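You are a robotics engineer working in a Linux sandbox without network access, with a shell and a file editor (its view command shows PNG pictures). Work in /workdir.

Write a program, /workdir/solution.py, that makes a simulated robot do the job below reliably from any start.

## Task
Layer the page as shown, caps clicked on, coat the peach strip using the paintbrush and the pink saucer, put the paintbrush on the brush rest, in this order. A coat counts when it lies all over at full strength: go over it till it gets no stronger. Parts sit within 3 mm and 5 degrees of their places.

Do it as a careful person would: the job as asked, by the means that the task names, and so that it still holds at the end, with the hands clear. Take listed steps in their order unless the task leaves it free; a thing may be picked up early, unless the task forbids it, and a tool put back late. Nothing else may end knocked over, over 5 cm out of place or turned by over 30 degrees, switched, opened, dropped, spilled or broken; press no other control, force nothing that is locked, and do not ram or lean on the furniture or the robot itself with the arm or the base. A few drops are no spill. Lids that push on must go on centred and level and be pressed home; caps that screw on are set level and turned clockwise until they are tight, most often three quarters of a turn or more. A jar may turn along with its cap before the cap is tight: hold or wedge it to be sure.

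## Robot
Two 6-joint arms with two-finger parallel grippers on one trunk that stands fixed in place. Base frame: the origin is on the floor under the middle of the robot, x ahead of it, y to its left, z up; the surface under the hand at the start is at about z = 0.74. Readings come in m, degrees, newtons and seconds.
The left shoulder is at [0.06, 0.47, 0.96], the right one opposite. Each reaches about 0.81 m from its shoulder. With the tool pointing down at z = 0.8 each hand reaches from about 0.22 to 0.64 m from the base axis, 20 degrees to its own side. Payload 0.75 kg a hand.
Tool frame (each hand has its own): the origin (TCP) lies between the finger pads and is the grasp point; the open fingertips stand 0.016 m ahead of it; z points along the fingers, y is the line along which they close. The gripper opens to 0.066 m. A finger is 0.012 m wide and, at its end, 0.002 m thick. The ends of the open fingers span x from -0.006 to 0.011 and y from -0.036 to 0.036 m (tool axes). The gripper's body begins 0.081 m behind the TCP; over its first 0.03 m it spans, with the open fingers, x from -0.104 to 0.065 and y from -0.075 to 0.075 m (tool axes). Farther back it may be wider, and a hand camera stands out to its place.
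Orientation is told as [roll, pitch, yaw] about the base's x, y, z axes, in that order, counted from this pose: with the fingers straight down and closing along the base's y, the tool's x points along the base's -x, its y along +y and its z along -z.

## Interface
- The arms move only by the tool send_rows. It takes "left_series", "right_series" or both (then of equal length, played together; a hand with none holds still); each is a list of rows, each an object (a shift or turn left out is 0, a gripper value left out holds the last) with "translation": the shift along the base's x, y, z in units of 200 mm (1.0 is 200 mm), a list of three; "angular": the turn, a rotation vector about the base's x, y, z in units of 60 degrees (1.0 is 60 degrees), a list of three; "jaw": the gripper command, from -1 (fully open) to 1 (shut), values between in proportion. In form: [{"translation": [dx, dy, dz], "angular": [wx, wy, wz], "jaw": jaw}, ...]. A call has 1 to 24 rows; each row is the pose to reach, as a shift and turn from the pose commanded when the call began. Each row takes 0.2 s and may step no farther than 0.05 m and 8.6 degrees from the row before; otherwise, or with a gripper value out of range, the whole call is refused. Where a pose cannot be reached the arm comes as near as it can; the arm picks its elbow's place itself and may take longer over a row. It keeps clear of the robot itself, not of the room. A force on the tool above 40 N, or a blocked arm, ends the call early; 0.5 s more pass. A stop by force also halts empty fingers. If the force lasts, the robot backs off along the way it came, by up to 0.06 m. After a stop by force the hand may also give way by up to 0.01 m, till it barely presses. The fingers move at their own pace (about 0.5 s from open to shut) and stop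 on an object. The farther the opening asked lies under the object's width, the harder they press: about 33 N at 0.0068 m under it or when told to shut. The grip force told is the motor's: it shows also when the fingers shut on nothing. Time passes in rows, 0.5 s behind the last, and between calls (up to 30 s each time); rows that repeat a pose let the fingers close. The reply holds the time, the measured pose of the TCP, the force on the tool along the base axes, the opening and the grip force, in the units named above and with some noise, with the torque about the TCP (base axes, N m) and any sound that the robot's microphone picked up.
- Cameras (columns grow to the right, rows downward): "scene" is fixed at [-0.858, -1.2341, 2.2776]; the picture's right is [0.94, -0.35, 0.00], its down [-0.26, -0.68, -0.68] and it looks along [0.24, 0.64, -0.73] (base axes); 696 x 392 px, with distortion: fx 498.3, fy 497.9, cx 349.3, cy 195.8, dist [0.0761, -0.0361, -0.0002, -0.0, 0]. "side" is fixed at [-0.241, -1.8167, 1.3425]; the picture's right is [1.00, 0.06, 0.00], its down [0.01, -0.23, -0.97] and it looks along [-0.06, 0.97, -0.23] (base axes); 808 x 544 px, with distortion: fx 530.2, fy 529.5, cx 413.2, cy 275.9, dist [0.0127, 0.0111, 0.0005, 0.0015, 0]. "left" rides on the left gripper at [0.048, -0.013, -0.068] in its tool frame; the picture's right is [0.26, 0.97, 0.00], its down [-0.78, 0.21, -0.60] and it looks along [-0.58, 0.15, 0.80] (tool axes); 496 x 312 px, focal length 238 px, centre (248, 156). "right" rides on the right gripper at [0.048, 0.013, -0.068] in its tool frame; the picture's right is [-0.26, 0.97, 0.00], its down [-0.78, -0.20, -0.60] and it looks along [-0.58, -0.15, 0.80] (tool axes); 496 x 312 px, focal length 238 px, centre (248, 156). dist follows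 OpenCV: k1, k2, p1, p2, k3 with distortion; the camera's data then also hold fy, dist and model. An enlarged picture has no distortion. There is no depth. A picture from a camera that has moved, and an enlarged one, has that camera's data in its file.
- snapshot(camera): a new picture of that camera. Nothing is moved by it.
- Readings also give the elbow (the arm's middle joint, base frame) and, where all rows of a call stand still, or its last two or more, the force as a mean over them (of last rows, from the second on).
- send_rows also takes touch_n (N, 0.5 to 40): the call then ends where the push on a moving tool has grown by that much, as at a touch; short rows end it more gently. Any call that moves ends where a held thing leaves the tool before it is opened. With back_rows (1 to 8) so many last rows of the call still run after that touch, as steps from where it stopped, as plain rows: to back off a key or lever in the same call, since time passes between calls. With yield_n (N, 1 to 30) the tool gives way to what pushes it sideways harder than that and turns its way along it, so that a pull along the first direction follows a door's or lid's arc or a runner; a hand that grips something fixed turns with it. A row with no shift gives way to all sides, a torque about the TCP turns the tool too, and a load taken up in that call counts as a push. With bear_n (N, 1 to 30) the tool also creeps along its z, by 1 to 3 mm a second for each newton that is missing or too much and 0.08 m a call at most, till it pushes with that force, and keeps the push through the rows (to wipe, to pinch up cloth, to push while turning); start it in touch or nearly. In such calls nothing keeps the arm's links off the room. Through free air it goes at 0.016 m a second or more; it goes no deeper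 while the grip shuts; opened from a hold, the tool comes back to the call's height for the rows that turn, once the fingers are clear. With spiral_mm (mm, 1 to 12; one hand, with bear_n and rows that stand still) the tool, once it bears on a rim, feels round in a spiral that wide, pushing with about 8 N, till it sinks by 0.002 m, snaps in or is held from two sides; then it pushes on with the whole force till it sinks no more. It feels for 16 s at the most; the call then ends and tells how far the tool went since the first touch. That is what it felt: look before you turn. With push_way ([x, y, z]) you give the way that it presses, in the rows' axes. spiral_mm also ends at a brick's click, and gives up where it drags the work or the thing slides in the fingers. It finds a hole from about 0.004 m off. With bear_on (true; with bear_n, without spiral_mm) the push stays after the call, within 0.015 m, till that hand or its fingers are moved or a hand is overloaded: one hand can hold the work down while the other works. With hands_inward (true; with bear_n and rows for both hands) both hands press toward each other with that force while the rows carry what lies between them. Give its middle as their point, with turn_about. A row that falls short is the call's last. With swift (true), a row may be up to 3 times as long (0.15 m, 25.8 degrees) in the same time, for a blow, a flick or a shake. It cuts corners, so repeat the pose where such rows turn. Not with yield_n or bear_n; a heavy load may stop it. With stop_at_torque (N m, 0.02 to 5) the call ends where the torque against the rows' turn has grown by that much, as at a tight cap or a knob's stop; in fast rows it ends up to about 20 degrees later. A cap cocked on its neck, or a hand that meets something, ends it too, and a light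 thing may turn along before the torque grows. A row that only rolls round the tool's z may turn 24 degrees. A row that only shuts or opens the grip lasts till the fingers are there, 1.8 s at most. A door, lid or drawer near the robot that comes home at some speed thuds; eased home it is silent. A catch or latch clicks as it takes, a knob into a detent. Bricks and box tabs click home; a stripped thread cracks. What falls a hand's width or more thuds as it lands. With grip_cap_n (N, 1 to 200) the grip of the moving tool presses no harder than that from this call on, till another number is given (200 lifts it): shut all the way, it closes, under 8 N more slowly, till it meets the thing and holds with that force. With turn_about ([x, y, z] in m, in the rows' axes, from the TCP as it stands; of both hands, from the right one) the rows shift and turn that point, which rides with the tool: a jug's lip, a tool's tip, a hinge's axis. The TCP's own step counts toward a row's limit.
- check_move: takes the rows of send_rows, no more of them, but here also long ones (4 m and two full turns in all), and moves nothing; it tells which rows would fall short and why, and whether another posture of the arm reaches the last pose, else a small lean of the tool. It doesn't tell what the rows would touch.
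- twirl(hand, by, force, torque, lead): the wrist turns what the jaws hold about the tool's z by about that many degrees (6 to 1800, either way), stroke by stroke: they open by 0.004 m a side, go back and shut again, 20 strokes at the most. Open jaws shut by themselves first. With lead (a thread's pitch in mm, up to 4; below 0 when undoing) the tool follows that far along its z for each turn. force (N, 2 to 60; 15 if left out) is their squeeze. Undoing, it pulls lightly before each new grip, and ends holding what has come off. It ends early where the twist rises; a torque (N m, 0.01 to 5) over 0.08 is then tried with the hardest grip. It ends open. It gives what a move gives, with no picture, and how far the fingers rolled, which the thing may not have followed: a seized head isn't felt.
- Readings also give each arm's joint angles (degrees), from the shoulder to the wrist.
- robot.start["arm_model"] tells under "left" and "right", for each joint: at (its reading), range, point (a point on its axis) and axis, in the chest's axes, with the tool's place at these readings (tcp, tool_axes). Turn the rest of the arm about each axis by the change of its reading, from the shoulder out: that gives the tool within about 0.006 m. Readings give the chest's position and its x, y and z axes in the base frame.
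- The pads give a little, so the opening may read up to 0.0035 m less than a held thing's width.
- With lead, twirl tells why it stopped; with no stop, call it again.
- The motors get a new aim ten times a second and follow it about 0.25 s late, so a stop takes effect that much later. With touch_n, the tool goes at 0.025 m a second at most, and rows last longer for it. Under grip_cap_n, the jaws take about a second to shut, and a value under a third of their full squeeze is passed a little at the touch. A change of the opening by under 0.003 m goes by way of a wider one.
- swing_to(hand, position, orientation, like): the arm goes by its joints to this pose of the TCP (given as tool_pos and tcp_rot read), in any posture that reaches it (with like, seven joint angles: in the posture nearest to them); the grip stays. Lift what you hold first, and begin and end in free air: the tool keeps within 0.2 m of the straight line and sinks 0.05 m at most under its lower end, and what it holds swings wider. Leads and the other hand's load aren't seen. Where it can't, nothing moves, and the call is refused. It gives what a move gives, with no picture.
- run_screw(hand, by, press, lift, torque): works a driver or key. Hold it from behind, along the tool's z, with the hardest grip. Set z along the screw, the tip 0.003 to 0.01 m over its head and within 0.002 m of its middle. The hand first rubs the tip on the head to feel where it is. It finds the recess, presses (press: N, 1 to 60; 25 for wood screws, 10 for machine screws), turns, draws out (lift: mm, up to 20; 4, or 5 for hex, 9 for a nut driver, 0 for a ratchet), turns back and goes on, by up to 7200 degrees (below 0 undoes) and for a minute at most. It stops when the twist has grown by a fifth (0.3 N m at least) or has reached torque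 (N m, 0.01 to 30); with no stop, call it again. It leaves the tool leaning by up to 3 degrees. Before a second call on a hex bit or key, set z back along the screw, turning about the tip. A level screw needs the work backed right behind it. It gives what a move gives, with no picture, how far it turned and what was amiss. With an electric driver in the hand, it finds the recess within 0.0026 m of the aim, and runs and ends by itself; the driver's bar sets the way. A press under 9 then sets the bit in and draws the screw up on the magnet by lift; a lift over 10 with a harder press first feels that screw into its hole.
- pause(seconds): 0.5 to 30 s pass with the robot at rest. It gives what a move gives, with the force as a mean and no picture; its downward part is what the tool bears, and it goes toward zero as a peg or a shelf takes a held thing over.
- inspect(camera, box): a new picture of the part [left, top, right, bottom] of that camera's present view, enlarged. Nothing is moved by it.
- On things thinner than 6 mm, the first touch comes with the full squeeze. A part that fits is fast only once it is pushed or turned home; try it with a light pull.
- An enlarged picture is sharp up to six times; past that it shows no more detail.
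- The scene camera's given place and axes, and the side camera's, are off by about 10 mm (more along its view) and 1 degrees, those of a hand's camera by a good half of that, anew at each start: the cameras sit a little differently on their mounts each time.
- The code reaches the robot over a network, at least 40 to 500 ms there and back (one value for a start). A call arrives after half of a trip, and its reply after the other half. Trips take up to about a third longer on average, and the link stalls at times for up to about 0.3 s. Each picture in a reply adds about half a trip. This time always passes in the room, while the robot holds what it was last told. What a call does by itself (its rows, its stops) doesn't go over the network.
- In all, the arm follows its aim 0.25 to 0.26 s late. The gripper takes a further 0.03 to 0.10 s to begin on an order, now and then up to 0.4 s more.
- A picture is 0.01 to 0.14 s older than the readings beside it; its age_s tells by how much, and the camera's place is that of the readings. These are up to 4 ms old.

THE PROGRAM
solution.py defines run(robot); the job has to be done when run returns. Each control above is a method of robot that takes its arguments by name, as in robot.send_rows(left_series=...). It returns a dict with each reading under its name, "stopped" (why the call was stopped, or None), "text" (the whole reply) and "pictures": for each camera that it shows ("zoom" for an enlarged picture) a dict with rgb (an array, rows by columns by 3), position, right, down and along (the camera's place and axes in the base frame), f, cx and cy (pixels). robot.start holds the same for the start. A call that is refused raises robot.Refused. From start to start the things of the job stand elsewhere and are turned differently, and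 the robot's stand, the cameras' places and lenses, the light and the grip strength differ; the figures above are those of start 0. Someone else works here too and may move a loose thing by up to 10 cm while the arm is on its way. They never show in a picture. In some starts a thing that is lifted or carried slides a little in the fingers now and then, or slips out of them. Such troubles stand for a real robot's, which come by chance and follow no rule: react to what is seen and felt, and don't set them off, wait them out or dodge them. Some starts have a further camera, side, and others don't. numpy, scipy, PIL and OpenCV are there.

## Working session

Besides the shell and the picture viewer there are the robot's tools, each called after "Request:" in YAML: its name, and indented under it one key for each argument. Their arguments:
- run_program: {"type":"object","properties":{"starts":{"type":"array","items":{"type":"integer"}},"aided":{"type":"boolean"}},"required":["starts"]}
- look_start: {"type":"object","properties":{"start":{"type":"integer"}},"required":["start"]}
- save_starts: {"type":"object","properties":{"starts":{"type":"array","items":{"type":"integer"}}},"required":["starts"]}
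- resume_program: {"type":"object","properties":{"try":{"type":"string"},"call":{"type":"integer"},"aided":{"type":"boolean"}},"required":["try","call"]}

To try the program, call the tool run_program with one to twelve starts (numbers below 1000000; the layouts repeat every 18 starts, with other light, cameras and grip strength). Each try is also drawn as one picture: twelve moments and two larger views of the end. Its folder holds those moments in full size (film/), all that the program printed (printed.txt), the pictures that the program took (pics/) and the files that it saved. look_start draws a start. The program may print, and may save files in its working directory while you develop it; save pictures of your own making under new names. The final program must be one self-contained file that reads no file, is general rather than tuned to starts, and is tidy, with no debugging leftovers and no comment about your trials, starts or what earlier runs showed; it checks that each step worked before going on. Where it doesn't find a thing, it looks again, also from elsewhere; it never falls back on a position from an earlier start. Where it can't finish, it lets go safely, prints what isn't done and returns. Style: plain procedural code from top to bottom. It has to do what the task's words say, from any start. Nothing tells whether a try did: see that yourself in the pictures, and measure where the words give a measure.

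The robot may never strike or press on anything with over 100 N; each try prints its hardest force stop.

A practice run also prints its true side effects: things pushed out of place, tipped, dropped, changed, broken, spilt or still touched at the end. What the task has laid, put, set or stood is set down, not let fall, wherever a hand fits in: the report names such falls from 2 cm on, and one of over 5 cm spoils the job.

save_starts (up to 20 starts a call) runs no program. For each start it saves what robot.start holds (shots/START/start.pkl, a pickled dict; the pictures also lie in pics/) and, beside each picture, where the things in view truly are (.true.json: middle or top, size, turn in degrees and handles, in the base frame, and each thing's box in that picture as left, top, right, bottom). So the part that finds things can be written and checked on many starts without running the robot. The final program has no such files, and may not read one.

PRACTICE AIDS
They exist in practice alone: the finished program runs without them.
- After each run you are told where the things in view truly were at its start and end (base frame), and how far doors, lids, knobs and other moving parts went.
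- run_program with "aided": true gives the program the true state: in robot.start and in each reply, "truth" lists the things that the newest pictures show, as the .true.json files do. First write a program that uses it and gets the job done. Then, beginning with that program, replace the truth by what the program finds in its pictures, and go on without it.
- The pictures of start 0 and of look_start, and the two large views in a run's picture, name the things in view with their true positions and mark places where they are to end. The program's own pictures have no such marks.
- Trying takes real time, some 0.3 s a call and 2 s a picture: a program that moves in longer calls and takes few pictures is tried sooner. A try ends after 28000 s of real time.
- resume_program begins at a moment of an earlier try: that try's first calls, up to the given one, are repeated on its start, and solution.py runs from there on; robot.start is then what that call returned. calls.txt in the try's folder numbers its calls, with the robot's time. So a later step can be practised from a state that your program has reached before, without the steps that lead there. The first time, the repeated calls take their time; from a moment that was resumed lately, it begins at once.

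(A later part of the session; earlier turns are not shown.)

```bash
cd /workdir; ls; wc -l src/*; cat src/87_paint*.py
```

```text
dev
pics
runs
shots
solution.py
src
start0
view
  113 src/10_geometry.py
  131 src/15_things.py
  267 src/20_arm.py
  205 src/30_vision.py
  132 src/40_calibration.py
  222 src/50_find.py
  133 src/60_handling.py
   71 src/70_strips.py
  170 src/80_caps.py
  119 src/85_brush.py
  167 src/87_paint.py
   60 src/90_job.py
 1790 total


# ---------------------------------------------------------------- painting

PAINT_TOP, STROKE_END, STROKE_LANES = PAGE_TOP + 3 * LAYER, 0.061, (-7 * MM, 12 * MM)
PATCHES, FULL_STRENGTH = np.linspace(-0.0625, 0.0625, 6), 0.74


def aim_brush(place, sink, grip, yaws, slopes, heights):
    """The best pose of the brush's tip, that far past the place, with the tool's pose as seen from the tip."""
    aims, hold = [], pose(-BRUSH_TIP) @ grip
    points = np.vstack([hand_points(WIDTH["brush"]), carry(inverse(grip), HANDLE)])
    for yaw, slope in product(yaws, slopes):
        tip = brush_pose(place - sink * np.sin(slope * DEG) * UP, yaw * DEG, slope * DEG)
        score = ease(world.right, tip @ hold, points, heights) - abs(yaw - yaws[0]) / 150 - abs(slope - slopes[0]) / 25
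        aims.append(Record(score=score, tip=tip, hold=hold))
    return best(aims)


def stroke_ends(grip, heights):
    """The aims of the brush at the far and the near end of a stroke; None for one that is out of reach."""
    return [aim_brush([x, 0, PAINT_TOP], 0.011, grip, yaws, (35, 30, 25, 21), heights)
            for x, yaws in ((STROKE_END, (50, 40, 60, 30, 70)), (-STROKE_END, (70, 80, 60, 90, 50)))]


def painting_grips(heights):
    """Deep grips with which the strip is in reach and the brush can be laid on its rest, however the handle gives way."""
    grips = brush_grips((-0.017, -0.076), (50, 45, 38, 30), DEEP)
    for grip, roll in product(grips, (-30, 0, 30)):
        tool = rolled(grip.tool @ pose(rotation=ry(4 * DEG)), roll)
        needs = [stroke_ends(tool, heights)[0], plan_laying(ON_REST, tool, heights)]
        grip.score += sum(need.score if need else -5 for need in needs) / 3 + 7 * grip.x
    return [grip for grip in grips if grip.score > max(grip.score for grip in grips) - 1.5]


def take_for_painting():
    """Take the brush deep between the fingers. For that it has to lie high: on its rest, or else on the supports."""
    brush = world.brush
    for _ in range(6):
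        seek(brush)
        heights, flat = relief(brush), abs(brush.pose[2, 2]) > np.cos(15 * DEG)
        plan = flat and best(rate_grips(brush.pose, painting_grips(heights), heights))
        if plan:
            return take(plan)
        plan = flat and best(rate_grips(brush.pose, carrying_grips(heights), heights))
        if plan:
            take(plan)
            show_brush()
            lay_brush(ON_SUPPORTS)
        else:
            move_brush_aside()
    raise Trouble("the paintbrush can't be gripped for painting")


def watch_page():
    """Bring the left hand to where its camera sees the whole page and what is held beside it."""
    arm = world.left
    post = within_reach(arm, hand_pose([0, 0.24, 0.22], -90 * DEG, 8 * DEG))
    if norm(where(arm)[:3, 3] - post[:3, 3]) > 0.02:
        arm.jaw = WIDEST
        travel(arm, post)


def rough_grip(view, grip):
    """The grip, slid along the handle and turned between the pads till bristles and handle match the view best."""
    tool, axis = where(world.right), np.outer([40, 50, 70, 80, 90, 98, 102, 106, 110, 125], [MM, 0, 0])

    def match(tried):
        pixels = project(view, carry(tool @ inverse(tried), axis))
        bristles = sample(cue(view, "bristles"), pixels).clip(max=np.median(cue(view, "bristles")[::8, ::8]) + 40)
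        return bristles[5:9].mean() - bristles[[4, 9]].mean() + 0.1 * sample(cue(view, "handle"), pixels[:4]).mean()

    return max((shifted(grip, [x * MM, 0, 0]) @ pose(rotation=ry(by * DEG))
                for x, by in product(range(-20, 21, 2), np.arange(-15, 15.1, 0.5))), key=match)


def show_brush():
    """Let the left camera find how the brush sits in the fingers. Returns whether there is paint on the bristles.

    The handle has six sides, and under load it rolls till two of them lie against the pads.
    """
    arm = world.right
    unrolled = centred(arm.grip, 0)
    travel(arm, within_reach(arm, brush_pose([0.03, -0.11, 0.06], 20 * DEG, 25 * DEG) @ pose(-BRUSH_TIP) @ unrolled))
    watch_page()
    sight(look(world.left))
    view = look(world.left, carry(where(arm) @ inverse(arm.grip), [0.1, 0, 0]), 0.2)
    unrolled = rough_grip(view, unrolled)
    fit_grip(arm, view, [rolled(unrolled, roll) for roll in (0, -30, 30)], inverse(unrolled) @ pose([unrolled[0, 3], 0, 0]),
             np.array([2 * MM, 1.2 * MM, 1.5 * MM, 3 * DEG, 2 * DEG, 0.7 * DEG]))
    inside = fill(np.zeros(view.fingers.shape, np.uint8), view, carry(world.brush.pose, BRISTLES)) > 0
    arm.grip = centred(arm.grip, 30 * np.clip(round(roll_of(arm.grip) / 30), -1, 1))
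    return np.sum(cue(view, "paint")[inside] > 30) > 0.25 * inside.sum()


def shades():
    """How light the coat is against the bare ends of the strip, in six patches along either edge."""
    view = look(world.left, [0, 0, PAINT_TOP], 0.26)
    coated, bare = (from_above(view, xs * MM, np.r_[-22:-11, 12:23] * MM, PAINT_TOP)[0][..., 1:].sum(-1)
                    for xs in (np.arange(-73.5, 74), np.r_[-97:-78, 79:98]))
    return cv2.resize(coated, (2, 6), interpolation=cv2.INTER_AREA) / np.percentile(bare, 65)


def dip(deeper):
    """Stand the bristles in the paint, and let them soak."""
    arm, saucer = world.right, world.saucer
    seek(saucer)
    doubt = np.r_[4 * MM, 4 * MM, 0.1 * MM, 0.3 * DEG, 0.3 * DEG, 0.1 * DEG]
    fit = locate([look_at(arm, saucer.pose[:3, 3], 0.21)], saucer, saucer.pose, doubt, 13)
    saucer.pose, saucer.lost = fit.pose, not fit.seen
    seek(saucer)
    pool = carry(saucer.pose, POOL).mean(0)
    yaws = bearing(pool - arm.shoulder) / DEG + np.r_[0:181:20, -20:-180:-20]
    aim = aim_brush(pool, deeper, arm.grip, yaws, (78, 74, 70), relief(world.brush, saucer))
    if not aim:
        raise Setback("the saucer is out of the brush's reach")
    travel(arm, shifted(aim.tip @ aim.hold, 0.02 * UP))
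    move(arm, aim.tip @ aim.hold, step=0.006)
    note(world.robot.pause(seconds=3))
    move(arm, shifted(where(arm), HOVER * UP), step=0.012)


def stroke(patches, deeper):
    """Brush up one side of the strip and down the other, over these patches, several times."""
    arm = world.right
    far, near = stroke_ends(arm.grip, relief(world.brush))
    if not (far and near):
        raise Setback("the paintbrush has shifted in the fingers")
    middle = [tip for tip in [near.tip] + between(near.tip, far.tip, 0.012, 5 * DEG)
              if patches[0] - 0.018 < tip[0, 3] < patches[-1] + 0.018]
    tips = [shifted(tip, [0, lane, -deeper]) for lane, way in zip(STROKE_LANES, (-1, 1)) for tip in middle[::way]]
    tips = tips * max(3, 48 // len(tips)) + tips[:1]
    travel(arm, shifted(tips[0] @ far.hold, 0.02 * UP))
    move(arm, tips[0] @ far.hold, step=0.005)
    move(arm, *[within_reach(arm, tip @ far.hold) for tip in tips], step=0.016)
    move(arm, shifted(where(arm), HOVER * UP), step=0.012)


def coat_strip():
    """Dip and brush till the coat is dark all along the strip and two more rounds over all of it leave it no stronger."""
    take_for_painting()
    show_brush()
    before, idle = shades(), 0
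    for _ in range(20):
        dip(min(idle, 3) * 2 * MM)
        pale = before.max(1) > FULL_STRENGTH
        if show_brush():
            stroke(PATCHES[pale] if pale.any() else PATCHES, min(idle, 4) * MM)
            show_brush()
        now = shades()
        before, idle = now, idle + 1 if (before - now).max() < 0.04 else 0
        if idle >= 2 and now.max() < FULL_STRENGTH:
            return
    print("The coat may not be at full strength everywhere.")


def rest_brush():
    """Lay the brush on its rest, and see that it lies there."""
    if not world.right.held:
        seek(world.brush)
        if lies_on(world.brush, ON_REST):
            return
        take_for_painting()
        show_brush()
    lay_brush(ON_REST)
    if not lies_on(world.brush, ON_REST):
        raise Setback("the paintbrush doesn't lie on its rest")
```

```bash
cd /workdir; cat src/10_*.py src/15_*.py src/20_*.py
```

```text
"""Layer the journal page, cap its posts, coat the peach strip and lay the brush on its rest.

Places are kept in the board's frame: its origin lies on the table under the middle of the page,
x runs along the strips, away from the robot, and z up. Each arm finds this frame, and the errors
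of its own joints and camera, by fitting known outlines to the pictures of its hand camera.
"""
import re
from itertools import product

import cv2
import numpy as np
from scipy.ndimage import map_coordinates, maximum_filter1d, uniform_filter1d
from scipy.spatial.transform import Rotation

MM = 0.001
DEG = np.pi / 180
UP = np.array([0.0, 0.0, 1.0])


class Record:
    """Named values."""

    def __init__(self, **values):
        vars(self).update(values)


class Trouble(Exception):
    """A step can't be done."""


class Setback(Exception):
    """A step has gone wrong and is to be begun again."""


world = Record()


# ---------------------------------------------------------------- geometry

def rx(a):
    return np.array([[1, 0, 0], [0, np.cos(a), -np.sin(a)], [0, np.sin(a), np.cos(a)]])


def ry(a):
    return np.array([[np.cos(a), 0, np.sin(a)], [0, 1, 0], [-np.sin(a), 0, np.cos(a)]])


def rz(a):
    return np.array([[np.cos(a), -np.sin(a), 0], [np.sin(a), np.cos(a), 0], [0, 0, 1]])


def turn(vector):
    return cv2.Rodrigues(np.array(vector, float))[0]


def turn_vector(rotation):
    return Rotation.from_matrix(rotation).as_rotvec()


def pose(place=(0, 0, 0), rotation=np.eye(3)):
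    result = np.eye(4)
    result[:3, :3], result[:3, 3] = rotation, place
    return result


def inverse(frame):
    return np.linalg.inv(frame)


def carry(frame, points):
    return np.asarray(points) @ frame[:3, :3].T + frame[:3, 3]


def shifted(frame, by):
    return pose(frame[:3, 3] + by, frame[:3, :3])


def nudge(six):
    return pose(six[:3], turn(six[3:]))


def difference(a, b):
    """The shift and turn from pose a to pose b, in a's axes."""
    step = inverse(a) @ b
    return np.r_[step[:3, 3], turn_vector(step[:3, :3])]


def between(a, b, step, step_turn):
    """Poses on the straight way from a (left out) to b."""
    shift, vector = b[:3, 3] - a[:3, 3], turn_vector(b[:3, :3] @ a[:3, :3].T)
    count = int(max(norm(shift) / step, norm(vector) / step_turn)) + 1
    return [pose(a[:3, 3] + shift * t, turn(vector * t) @ a[:3, :3]) for t in np.arange(1, count + 1) / count]


def norm(vectors):
    return np.linalg.norm(vectors, axis=-1)


def spread(shift_mm, turn_deg):
    """Uncertainty of a pose, as six numbers."""
    return np.r_[np.ones(3) * shift_mm * MM, np.ones(3) * turn_deg * DEG]


def bearing(vector):
    return np.arctan2(vector[1], vector[0])


def tilt(frame):
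    return np.arccos(np.clip(frame[2, 2], -1, 1))


def wrap(angle, period=2 * np.pi):
    return (angle + period / 2) % period - period / 2


# ---------------------------------------------------------------- the things

def block(size, spacing=0.02):
    """Points on the top and bottom of a box that stands on its origin."""
    xs, ys = (np.linspace(-side / 2, side / 2, 2 + int(side / spacing)) for side in size[:2])
    return np.array([(x, y, z) for x in xs for y in ys for z in (0, size[2])])


def turned(profile, sides=24):
    """Points of a round thing, from pairs of radius and height in mm."""
    angles = np.arange(sides) * 2 * np.pi / sides
    return np.array([(r * np.cos(a), r * np.sin(a), z) for r, z in profile for a in angles]) * MM


def rod(sections):
    """Points of a thing along x, from its sections: place, half width and half height in mm."""
    angles = np.arange(12) * np.pi / 6
    return np.array([(x, wide * np.cos(a), high * np.sin(a)) for x, wide, high in sections for a in angles]) * MM


def body(kind, frame, points, **more):
    return Record(kind=kind, pose=frame, points=points, lost=False, **more)


BOARD_TOP, PAGE_TOP, LAYER = 0.009, 0.021, 0.004
POST_X, POST_Y, POST_FREE = 0.086, 0.040, 0.008
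STRIP_LENGTH = 0.2
STRIP_WIDTH = {"blue": 0.056, "black": 0.036, "peach": 0.058}
STRIP_WARMTH = {"blue": (-2, -0.15), "black": (-0.25, 0.15), "peach": (0.03, 0.6)}
WIDTH = {"cap": 0.014, "brush": 0.0105, **STRIP_WIDTH}
NAMES = {"brush": "paintbrush", "saucer": "saucer", "cap": "cap", **{kind: kind + " strip" for kind in STRIP_WIDTH}}
SUPPLY = (("blue", -0.15), ("blue", 0.225), ("black", 0.305), ("black", 0.375), ("peach", 0.138))
LAYERS = (("blue", (-POST_Y, POST_Y)), ("black", (-POST_Y, POST_Y)), ("peach", (0.0,)))
POSTS = ((1, 1, 2), (1, -1, 2), (-1, 1, 2), (-1, -1, 2), (1, 0, 3), (-1, 0, 3))
CAP = turned(((6.8, -6), (6.8, 4.5), (6, 5.4), (4, 6.2), (1, 6.6)))
HANDLE = rod([(x, r, r) for x, r in ((-96, 3.5), (-80, 4.4), (-60, 5.3), (-40, 5.9), (-20, 6.3), (0, 6.5), (20, 6.4), (45, 5.7))])
FERRULE = rod(((58, 5.8, 5), (82, 9.4, 2.9), (95.5, 10.5, 2.3)))
BRISTLES = rod(((96, 10.5, 2.2), (105, 11.7, 2.2), (118, 11.8, 0.5)))
BRUSH = np.vstack([HANDLE, FERRULE, BRISTLES])
BRUSH_TIP = np.array([0.118, 0, 0])
ON_REST, ON_SUPPORTS = pose([-0.024, -0.235, 0.030]), pose([-0.008, SUPPLY[0][1], 0.0265])
SAUCER = turned(((34, -6), (40, 6.5)))
POOL = turned(((33.6, 2.7),), 36)
PARTS = {"brush": (("handle", HANDLE), ("ferrule", FERRULE), ("bristles", BRISTLES)), "saucer": (("paint", POOL),)}
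LEAFLET_FOOT, LEAFLET_SLOPE, LEAFLET_SIDE, LEAFLET_TOP = 0.18, 2.0, 0.36, 0.28

FINGER_TIP = np.array([[-1.2, 0, 16], [-1.2, 2, 16], [8.4, 0, 16], [8.4, 1.6, 16]]) * MM
FINGER_WAIST = np.array([[-11.4, 2.8, -12], [-11.4, 12, -12], [13.9, 2.8, -12], [13.9, 14.1, -12]]) * MM
FINGER_ROOT = np.array([[-21, 4, -36], [-21, 24, -36], [19.5, 4, -36], [19.5, 25, -36],
                        [-28, 4, -56], [-28, 27, -56], [26, 4, -56], [26, 27, -56]]) * MM
PAD_MIDDLE = 3.6 * MM
HAND_BODY = np.vstack([block((0.169, 0.15, 0.03)) + [-0.0195, 0, -0.111], block((0.13, 0.11, 0.06)) + [0, 0, -0.2],
                       block((0.02, 0.05, 0.02)) + [0.048, 0, -0.081]])

CELL, CORNER, CELLS = 0.002, np.array([-0.5, -0.9]), np.array([550, 900])
ROOMS = np.array([0, 2, 4, 6, 10, 14]) * MM


def lay_out_board():
    world.board = body("board", pose(), block((0.3, 0.84, BOARD_TOP), 0.08))
    world.page = body("page", pose([0, -0.0015, PAGE_TOP]), block((0.21, 0.143, 0), 0.05))
    world.strips = [body(kind, pose([0, y, PAGE_TOP]), block((STRIP_LENGTH, STRIP_WIDTH[kind], LAYER)))
                    for kind, y in SUPPLY]
    world.posts = [body("post", pose([x * POST_X, y * POST_Y, PAGE_TOP + layers * LAYER]),
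                        turned(((2.5, -4), (2.5, 4.5), (1, 7.6)), 12), cap=None) for x, y, layers in POSTS]
    boxes = [((0, 0), (0.232, 0.168, PAGE_TOP))]
    boxes += [((x, y), (0.01, STRIP_WIDTH[kind] - 0.02, PAGE_TOP)) for kind, y in SUPPLY for x in (-0.052, 0.052)]
    boxes += [((x, ON_REST[1, 3] + y), (0.011, wide, high)) for x in (-0.07, 0.02)
              for y, wide, high in ((0, 0.04, 0.025), (-0.016, 0.008, 0.033), (0.016, 0.008, 0.033))]
    world.fixtures = [body("block", pose([x, y, 0]), block(size, 1)) for (x, y), size in boxes]
    world.caps, world.brush, world.saucer = [], body("brush", ON_REST, BRUSH), body("saucer", ON_REST, SAUCER)
    world.brush.lost = world.saucer.lost = True


def things():
    known = [world.board, *world.fixtures, *world.posts, *world.strips, *world.caps, world.brush, world.saucer]
    return [thing for thing in known if not thing.lost]


def solids(*without):
    return [thing for thing in things() if thing.kind in ("board", "block", *STRIP_WIDTH) and thing not in without]


def finger_points(width, side, *parts):
    return (np.vstack(parts) + [0, width / 2, 0]) * [1, side, 1]


def hand_points(width):
    """Points all over the hand; those far from the fingertips stand out by a margin."""
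    sections = np.vstack([np.linspace(FINGER_TIP, FINGER_WAIST, 9), np.linspace(FINGER_WAIST, FINGER_ROOT[:4], 4)[1:],
                          FINGER_ROOT[None, 4:]])
    finger = np.concatenate([sections, (sections[:, :2] + sections[:, 2:]) / 2], axis=1).reshape(-1, 3)
    return np.vstack([finger_points(width, -1, finger), finger_points(width, 1, finger), HAND_BODY + [0, 0, 4 * MM]])


def cells(points):
    return np.clip(np.round((np.asarray(points)[..., :2] - CORNER) / CELL), 0, CELLS - 1).astype(np.int32)


def relief(*without, more=()):
    """Maps of how high things stand over the table, with the things widened by each of ROOMS."""
    parts = []
    for thing in [*things(), *more]:
        if thing not in without:
            points, along = carry(thing.pose, thing.points), thing.points[:, 0]
            cuts = np.unique(along) if thing.kind in ("brush", *STRIP_WIDTH) else (-1, 1)
            parts += [points[(along >= a) & (along <= b)] for a, b in zip(cuts, cuts[1:])]
    heights = np.zeros(CELLS, np.float32)
    for part in sorted(parts, key=lambda part: part[:, 2].max()):
        cv2.fillConvexPoly(heights, cv2.convexHull(cells(part)[:, ::-1].copy()), float(part[:, 2].max()))
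    xs, ys = (CORNER[i] + CELL * np.arange(CELLS[i]) for i in (0, 1))
    leaflet = np.outer(np.clip((xs - LEAFLET_FOOT) * LEAFLET_SLOPE, 0, LEAFLET_TOP), abs(ys) < LEAFLET_SIDE)
    heights = np.maximum(heights, leaflet, dtype=np.float32)
    discs = [cv2.getStructuringElement(cv2.MORPH_ELLIPSE, (2 * round(r / CELL) + 1,) * 2) for r in ROOMS]
    return np.array([cv2.dilate(heights, disc) for disc in discs])


def height_at(heights, points):
    at = cells(points)
    return heights[..., at[..., 0], at[..., 1]]


def height_over(heights, points):
    return points[..., 2] - height_at(heights, points)


def room(heights, points):
    """How far these points could shift sideways without meeting anything; negative where they already do."""
    return ROOMS[(height_over(heights, points) > 0).all(-1)].max(initial=-1)

# ---------------------------------------------------------------- the arms

TABLE_HEIGHT = 0.74
DOWN = np.diag([-1.0, 1.0, -1.0])
FLANGE = np.array([[0.0, 0, 1], [0, 1, 0], [-1, 0, 0]])
UPPER_ARM, FOREARM, HAND = np.hypot(0.3, 0.06), 0.3, 0.1998
LONGEST = 0.597
ELBOW_BEND = np.arctan2(0.06, 0.3)
JOINT_LOW = np.array([-170, -98, 15, -160, 14, -168]) * DEG
JOINT_HIGH = np.array([170, 69, 170, 160, 120, 168]) * DEG
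FRICTION = np.array([0.14, 0.8, 0.3, 0.15, 0.2, 0.2]) * DEG
AT_REST = np.array([0, 0.4, 0, 0, 0, 0])
STIFFNESS = np.array([55, 240, 260, 45, 100, 10])
WIDEST = 0.066
HEADROOM, LOOSE_HEIGHT, HOVER = 0.012, 0.036, 0.035
TRUNK_FRONT, TRUNK_TOP = 0.18, 0.835
HEIGHT_WEIGHT = 0.55
TOUCH = 9


def hand_pose(place, yaw=0.0, pitch=0.0):
    """Fingers down, closing across the heading yaw, and leaning toward that heading by pitch."""
    return pose(place, rz(yaw) @ ry(-pitch) @ DOWN)


def forward(side, q):
    """The tool's pose as seen from the shoulder."""
    base = rz(side * q[0])
    forearm = base @ ry(q[1] + q[2] - np.pi / 2)
    tool = forearm @ rx(side * q[3]) @ ry(q[4]) @ rx(side * q[5]) @ FLANGE
    return pose(base @ ry(q[1]) @ [0.06, 0, 0.3] + forearm[:, 0] * FOREARM + tool[:, 2] * HAND, tool)


def backward(side, tool):
    """Joint angles for a pose as seen from the shoulder; out of reach, the elbow comes out straight."""
    wrist = tool[:3, 3] - HAND * tool[:3, 2]
    bend = np.arccos(np.clip((wrist @ wrist - UPPER_ARM ** 2 - FOREARM ** 2) / (2 * UPPER_ARM * FOREARM), -1, 1))
    swing = np.arctan2(wrist[1], wrist[0])
    lean = np.arctan2(np.hypot(*wrist[:2]), wrist[2]) - ELBOW_BEND
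    lean -= np.arctan2(FOREARM * np.sin(bend), UPPER_ARM + FOREARM * np.cos(bend))
    rest = (rz(swing) @ ry(lean + bend + ELBOW_BEND - np.pi / 2)).T @ tool[:3, :3] @ FLANGE.T
    return np.array([side * swing, lean, bend + ELBOW_BEND, side * np.arctan2(rest[1, 0], -rest[2, 0]),
                     np.arccos(np.clip(rest[0, 0], -1, 1)), side * np.arctan2(rest[0, 1], rest[0, 2])])


def levers(side, q):
    """How the tool shifts and turns with each joint; one row to a joint."""
    tool = forward(side, q)
    moved = [forward(side, q + step) for step in np.eye(6) * 1e-4]
    return np.array([np.r_[m[:3, 3] - tool[:3, 3], turn_vector(m[:3, :3] @ tool[:3, :3].T)] for m in moved]) / 1e-4


def make_arm(name, side):
    along = np.array([-0.5762, -0.153 * side, 0.8029])
    right = np.array([-0.2561 * side, 0.9667, -0.0015])
    axes = Rotation.from_matrix(np.array([right, np.cross(along, right), along]).T).as_matrix()
    told_mount = pose([0.0475, 0.0128 * side, -0.0679 - 0.0003 * side], axes)
    base = np.array([0.06, -0.47 * side, 0.96])
    return Record(name=name, side=side, base=base, told_mount=told_mount, mount=told_mount,
                  offsets=np.zeros(6), shoulder=base - TABLE_HEIGHT * UP, sightings=[], command=None,
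                  seen_mount=None, jaw=WIDEST, focal=238.0, held=None, grip=None)


def told_pose(arm):
    angles = world.reply[arm.name + "_tcp_rot"]
    return pose(world.reply[arm.name + "_tool_pos"], Rotation.from_euler("xyz", angles, degrees=True).as_matrix() @ DOWN)


def told_joints(arm):
    return backward(arm.side, shifted(told_pose(arm), -arm.base))


def tool_at(arm, q):
    """Where the tool truly is at these joint readings."""
    return shifted(forward(arm.side, q + arm.offsets), arm.shoulder)


def joints_for(arm, tool):
    return backward(arm.side, shifted(tool, -arm.shoulder)) - arm.offsets


def where(arm):
    return tool_at(arm, told_joints(arm))


def opening(arm):
    return world.reply[arm.name + "_gripper_width"]


def push(arm):
    """The upward force on the tool."""
    return world.reply[arm.name + "_ft_force"][2]


def note(reply):
    """Keep the newest readings, and all sounds in their order."""
    world.reply = reply
    world.sounds += re.findall(r"\w+", " ".join(re.findall(r"^heard: (.*)", reply["text"], re.MULTILINE)))


def slack(arm, tool):
    """How far the joints are from their limits at this pose; negative where it can't be reached."""
    q = joints_for(arm, tool)
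    wrist = norm(tool[:3, 3] - HAND * tool[:3, 2] - arm.shoulder)
    spare = min((q - JOINT_LOW).min(), (JOINT_HIGH - q).min(), (LONGEST - wrist) * 10)
    if spare > 0:
        hand = carry(shifted(forward(arm.side, q), arm.base), HAND_BODY)
        spare = min(spare, 15 * np.maximum(hand[:, 0] - TRUNK_FRONT, hand[:, 2] - TRUNK_TOP).min())
    return spare


def command_for(arm, q, way=0):
    """The command that brings the joints to q against their sag and their friction, moving that way."""
    upper, fore = np.sin(q[1] + ELBOW_BEND), np.sin(q[1] + q[2])
    sag = np.array([0, -0.6 * upper - 0.85 * fore, -0.5 * fore, 0, -0.15, 0]) * DEG
    return shifted(forward(arm.side, q + sag + way * FRICTION), arm.base)


def swing(arm, q):
    """Go to these joint readings by an absolute move, after which the command is known exactly."""
    arm.command = command_for(arm, q)
    angles = Rotation.from_matrix(arm.command[:3, :3] @ DOWN).as_euler("xyz", degrees=True)
    try:
        note(world.robot.swing_to(hand=arm.name, position=arm.command[:3, 3].tolist(), orientation=angles.tolist(),
                                  like=np.insert(q / DEG, 2, 0).tolist()))
    except world.robot.Refused:
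        arm.command = told_pose(arm)


def send(arm, commands, **options):
    """Play these commands as rows. A row that the arm falls short of is passed over."""
    shortfalls = 0
    while commands:
        rows = []
        for command in commands:
            rows += between(rows[-1] if rows else arm.command, command, 0.048, 8.3 * DEG)
        series = [{"translation": ((row[:3, 3] - arm.command[:3, 3]) / 0.2).tolist(),
                   "angular": (turn_vector(row[:3, :3] @ arm.command[:3, :3].T) / (60 * DEG)).tolist(),
                   "jaw": 1 - 2 * arm.jaw / WIDEST} for row in rows[:24]]
        note(world.robot.send_rows(**{arm.name + "_series": series}, **options))
        stopped, short = world.reply["stopped"], re.search(r"out of reach.*?rows? (\d+)", world.reply["text"])
        arm.command, commands = rows[len(series) - 1], rows[int(short[1]) if short else 24:]
        if stopped or short:
            swing(arm, told_joints(arm))
        if arm.held and opening(arm) < WIDTH[arm.held.kind] - 0.007:
            arm.held.pose, arm.held.lost, arm.held = where(arm) @ inverse(arm.grip), True, None
            raise Setback("something has slipped from the fingers")
        shortfalls += bool(short)
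        if stopped or shortfalls > 6:
            raise Setback(stopped or "the arm falls short")


def follow(arm, path, **options):
    """Run through these joint readings, one to a row, and come to rest at the last."""
    commands, last, way = [], told_joints(arm), np.zeros(6)
    for q in path:
        way = np.where(abs(q - last) > 0.02 * DEG, np.sign(q - last), way)
        commands.append(command_for(arm, q, way))
        last = q
    send(arm, commands + [commands[-1], command_for(arm, last, AT_REST)], **options)


def move(arm, *goals, step=0.03, **options):
    """Move the tool through these poses along straight lines."""
    path, last = [], where(arm)
    for goal in goals:
        path += [joints_for(arm, tool) for tool in between(last, goal, step, 6 * DEG)]
        last = goal
    follow(arm, path, **options)


def laden_hand(arm):
    """Points all over the hand and what it holds, in the tool's frame."""
    points = hand_points(max(arm.jaw, opening(arm)))
    return np.vstack([points, carry(inverse(arm.grip), arm.held.points)]) if arm.held else points


def travel(arm, goal, step=0.035):
    """Go to goal just above all that stands in the way, turning the joints evenly."""
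    heights, points = relief(arm.held)[-1].clip(LOOSE_HEIGHT) * bool(arm.sightings), laden_hand(arm)

    def lift(tool):
        return max(0, HEADROOM - height_over(heights, carry(tool, points)).min())

    start = where(arm)
    first, last = (joints_for(arm, within_reach(arm, shifted(end, lift(end) * UP))) for end in (start, goal))
    count = int(abs(last - first) @ [0.8, 0.8, 0.6, 0.4, 0.4, 0.2] / 0.008) + 2
    tools = [tool_at(arm, q) for q in np.linspace(first, last, count)]
    lifts = uniform_filter1d(maximum_filter1d([lift(tool) for tool in tools], 13), 7)
    tools = [within_reach(arm, shifted(tool, by * UP)) for tool, by in zip(tools, lifts)]
    path = between(start, tools[0], step, 6 * DEG) + tools[:1] * int(tools[0][2, 3] > start[2, 3] + 5 * MM)
    for tool in tools[1:-1]:
        gap = difference(path[-1], tool)
        if norm(gap[:3]) > 0.8 * step or norm(gap[3:]) > 6 * DEG:
            path.append(tool)
    path += tools[-1:] * int(tools[-1][2, 3] > goal[2, 3] + 5 * MM) + tools[-1:] + between(tools[-1], goal, step, 6 * DEG)
    follow(arm, [joints_for(arm, tool) for tool in path])


def within_reach(arm, tool):
    """The pose, drawn toward the shoulder if the arm is too short for it."""
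    wrist = tool[:3, 3] - HAND * tool[:3, 2] - arm.shoulder
    most = np.sqrt(max(LONGEST ** 2 - wrist[2] ** 2, 0.01))
    return shifted(tool, wrist * [1, 1, 0] * min(0, most / norm(wrist[:2]) - 1))


def park(arm):
    rest = hand_pose(arm.shoulder + [0.24, 0.02 * arm.side, 0.02])
    if norm(where(arm)[:3, 3] - rest[:3, 3]) > 0.03:
        travel(arm, rest)


def make_way(arm):
    """Send the other arm home, unless it watches this one paint."""
    if arm.held is not world.brush:
        park(world.left if arm is world.right else world.right)


def off_by(arm, goal, points):
    """How far these points of the tool are from their places, sideways or (counting less) in height."""
    gaps = carry(goal, points) - carry(where(arm), points)
    return max(norm(gaps[:, :2]).max(), abs(gaps[:, 2]).max() * HEIGHT_WEIGHT)


def settle(arm, goal, within=0.8 * MM, points=((0, 0, 0),), tries=6):
    """Edge toward goal till these points of the tool are that near. Returns how near they are.

    The joint that lifts the upper arm sticks, so the others do the fine work. A touch ends it.
    """
    def misses(q):
        tool = tool_at(arm, q)
        return np.r_[((carry(goal, points) - carry(tool, points)) * [1, 1, HEIGHT_WEIGHT]).ravel(), difference(tool, goal)[3:] * 0.03]

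    first = None
    for _ in range(tries):
        if off_by(arm, goal, points) < within or push(arm) > TOUCH:
            break
        q = told_joints(arm)
        if abs(joints_for(arm, goal) - q)[1] > 0.6 * DEG:
            move(arm, goal)
            first = None
            continue
        if first is None:
            first, change, way = backward(arm.side, shifted(arm.command, -arm.base)), np.zeros(6), np.zeros(6)
        slopes = np.array([misses(q) - misses(q + step) for step in np.diag([1, 0, 1, 1, 1, 1]) * 1e-4]).T / 1e-4
        step = np.linalg.solve(slopes.T @ slopes + np.eye(6) * 0.03 ** 2, slopes.T @ misses(q))
        moving = abs(step) * norm(slopes.T) > 0.15 * MM
        change += moving * (step + 0.6 * FRICTION * (np.sign(step) - way))
        way = np.where(moving, np.sign(step), way)
        change[1] = -np.clip(change[2] + change[4], -0.6 * DEG, 0.6 * DEG)
        send(arm, [shifted(forward(arm.side, first + change), arm.base)])
    return off_by(arm, goal, points)


def press(arm, goal, force):
    """Go down to goal and push straight down there with about that force."""
    q = joints_for(arm, goal)
    down = -levers(arm.side, q)[:, 2]
    send(arm, [command_for(arm, q + down * force / STIFFNESS, np.sign(down) * (abs(down) > 0.05))] * 4)


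def set_jaw(arm, width, force=None):
    arm.jaw = float(np.clip(width, 0, WIDEST))
    send(arm, [arm.command], **({"grip_cap_n": force} if force else {}))
    return opening(arm)
```

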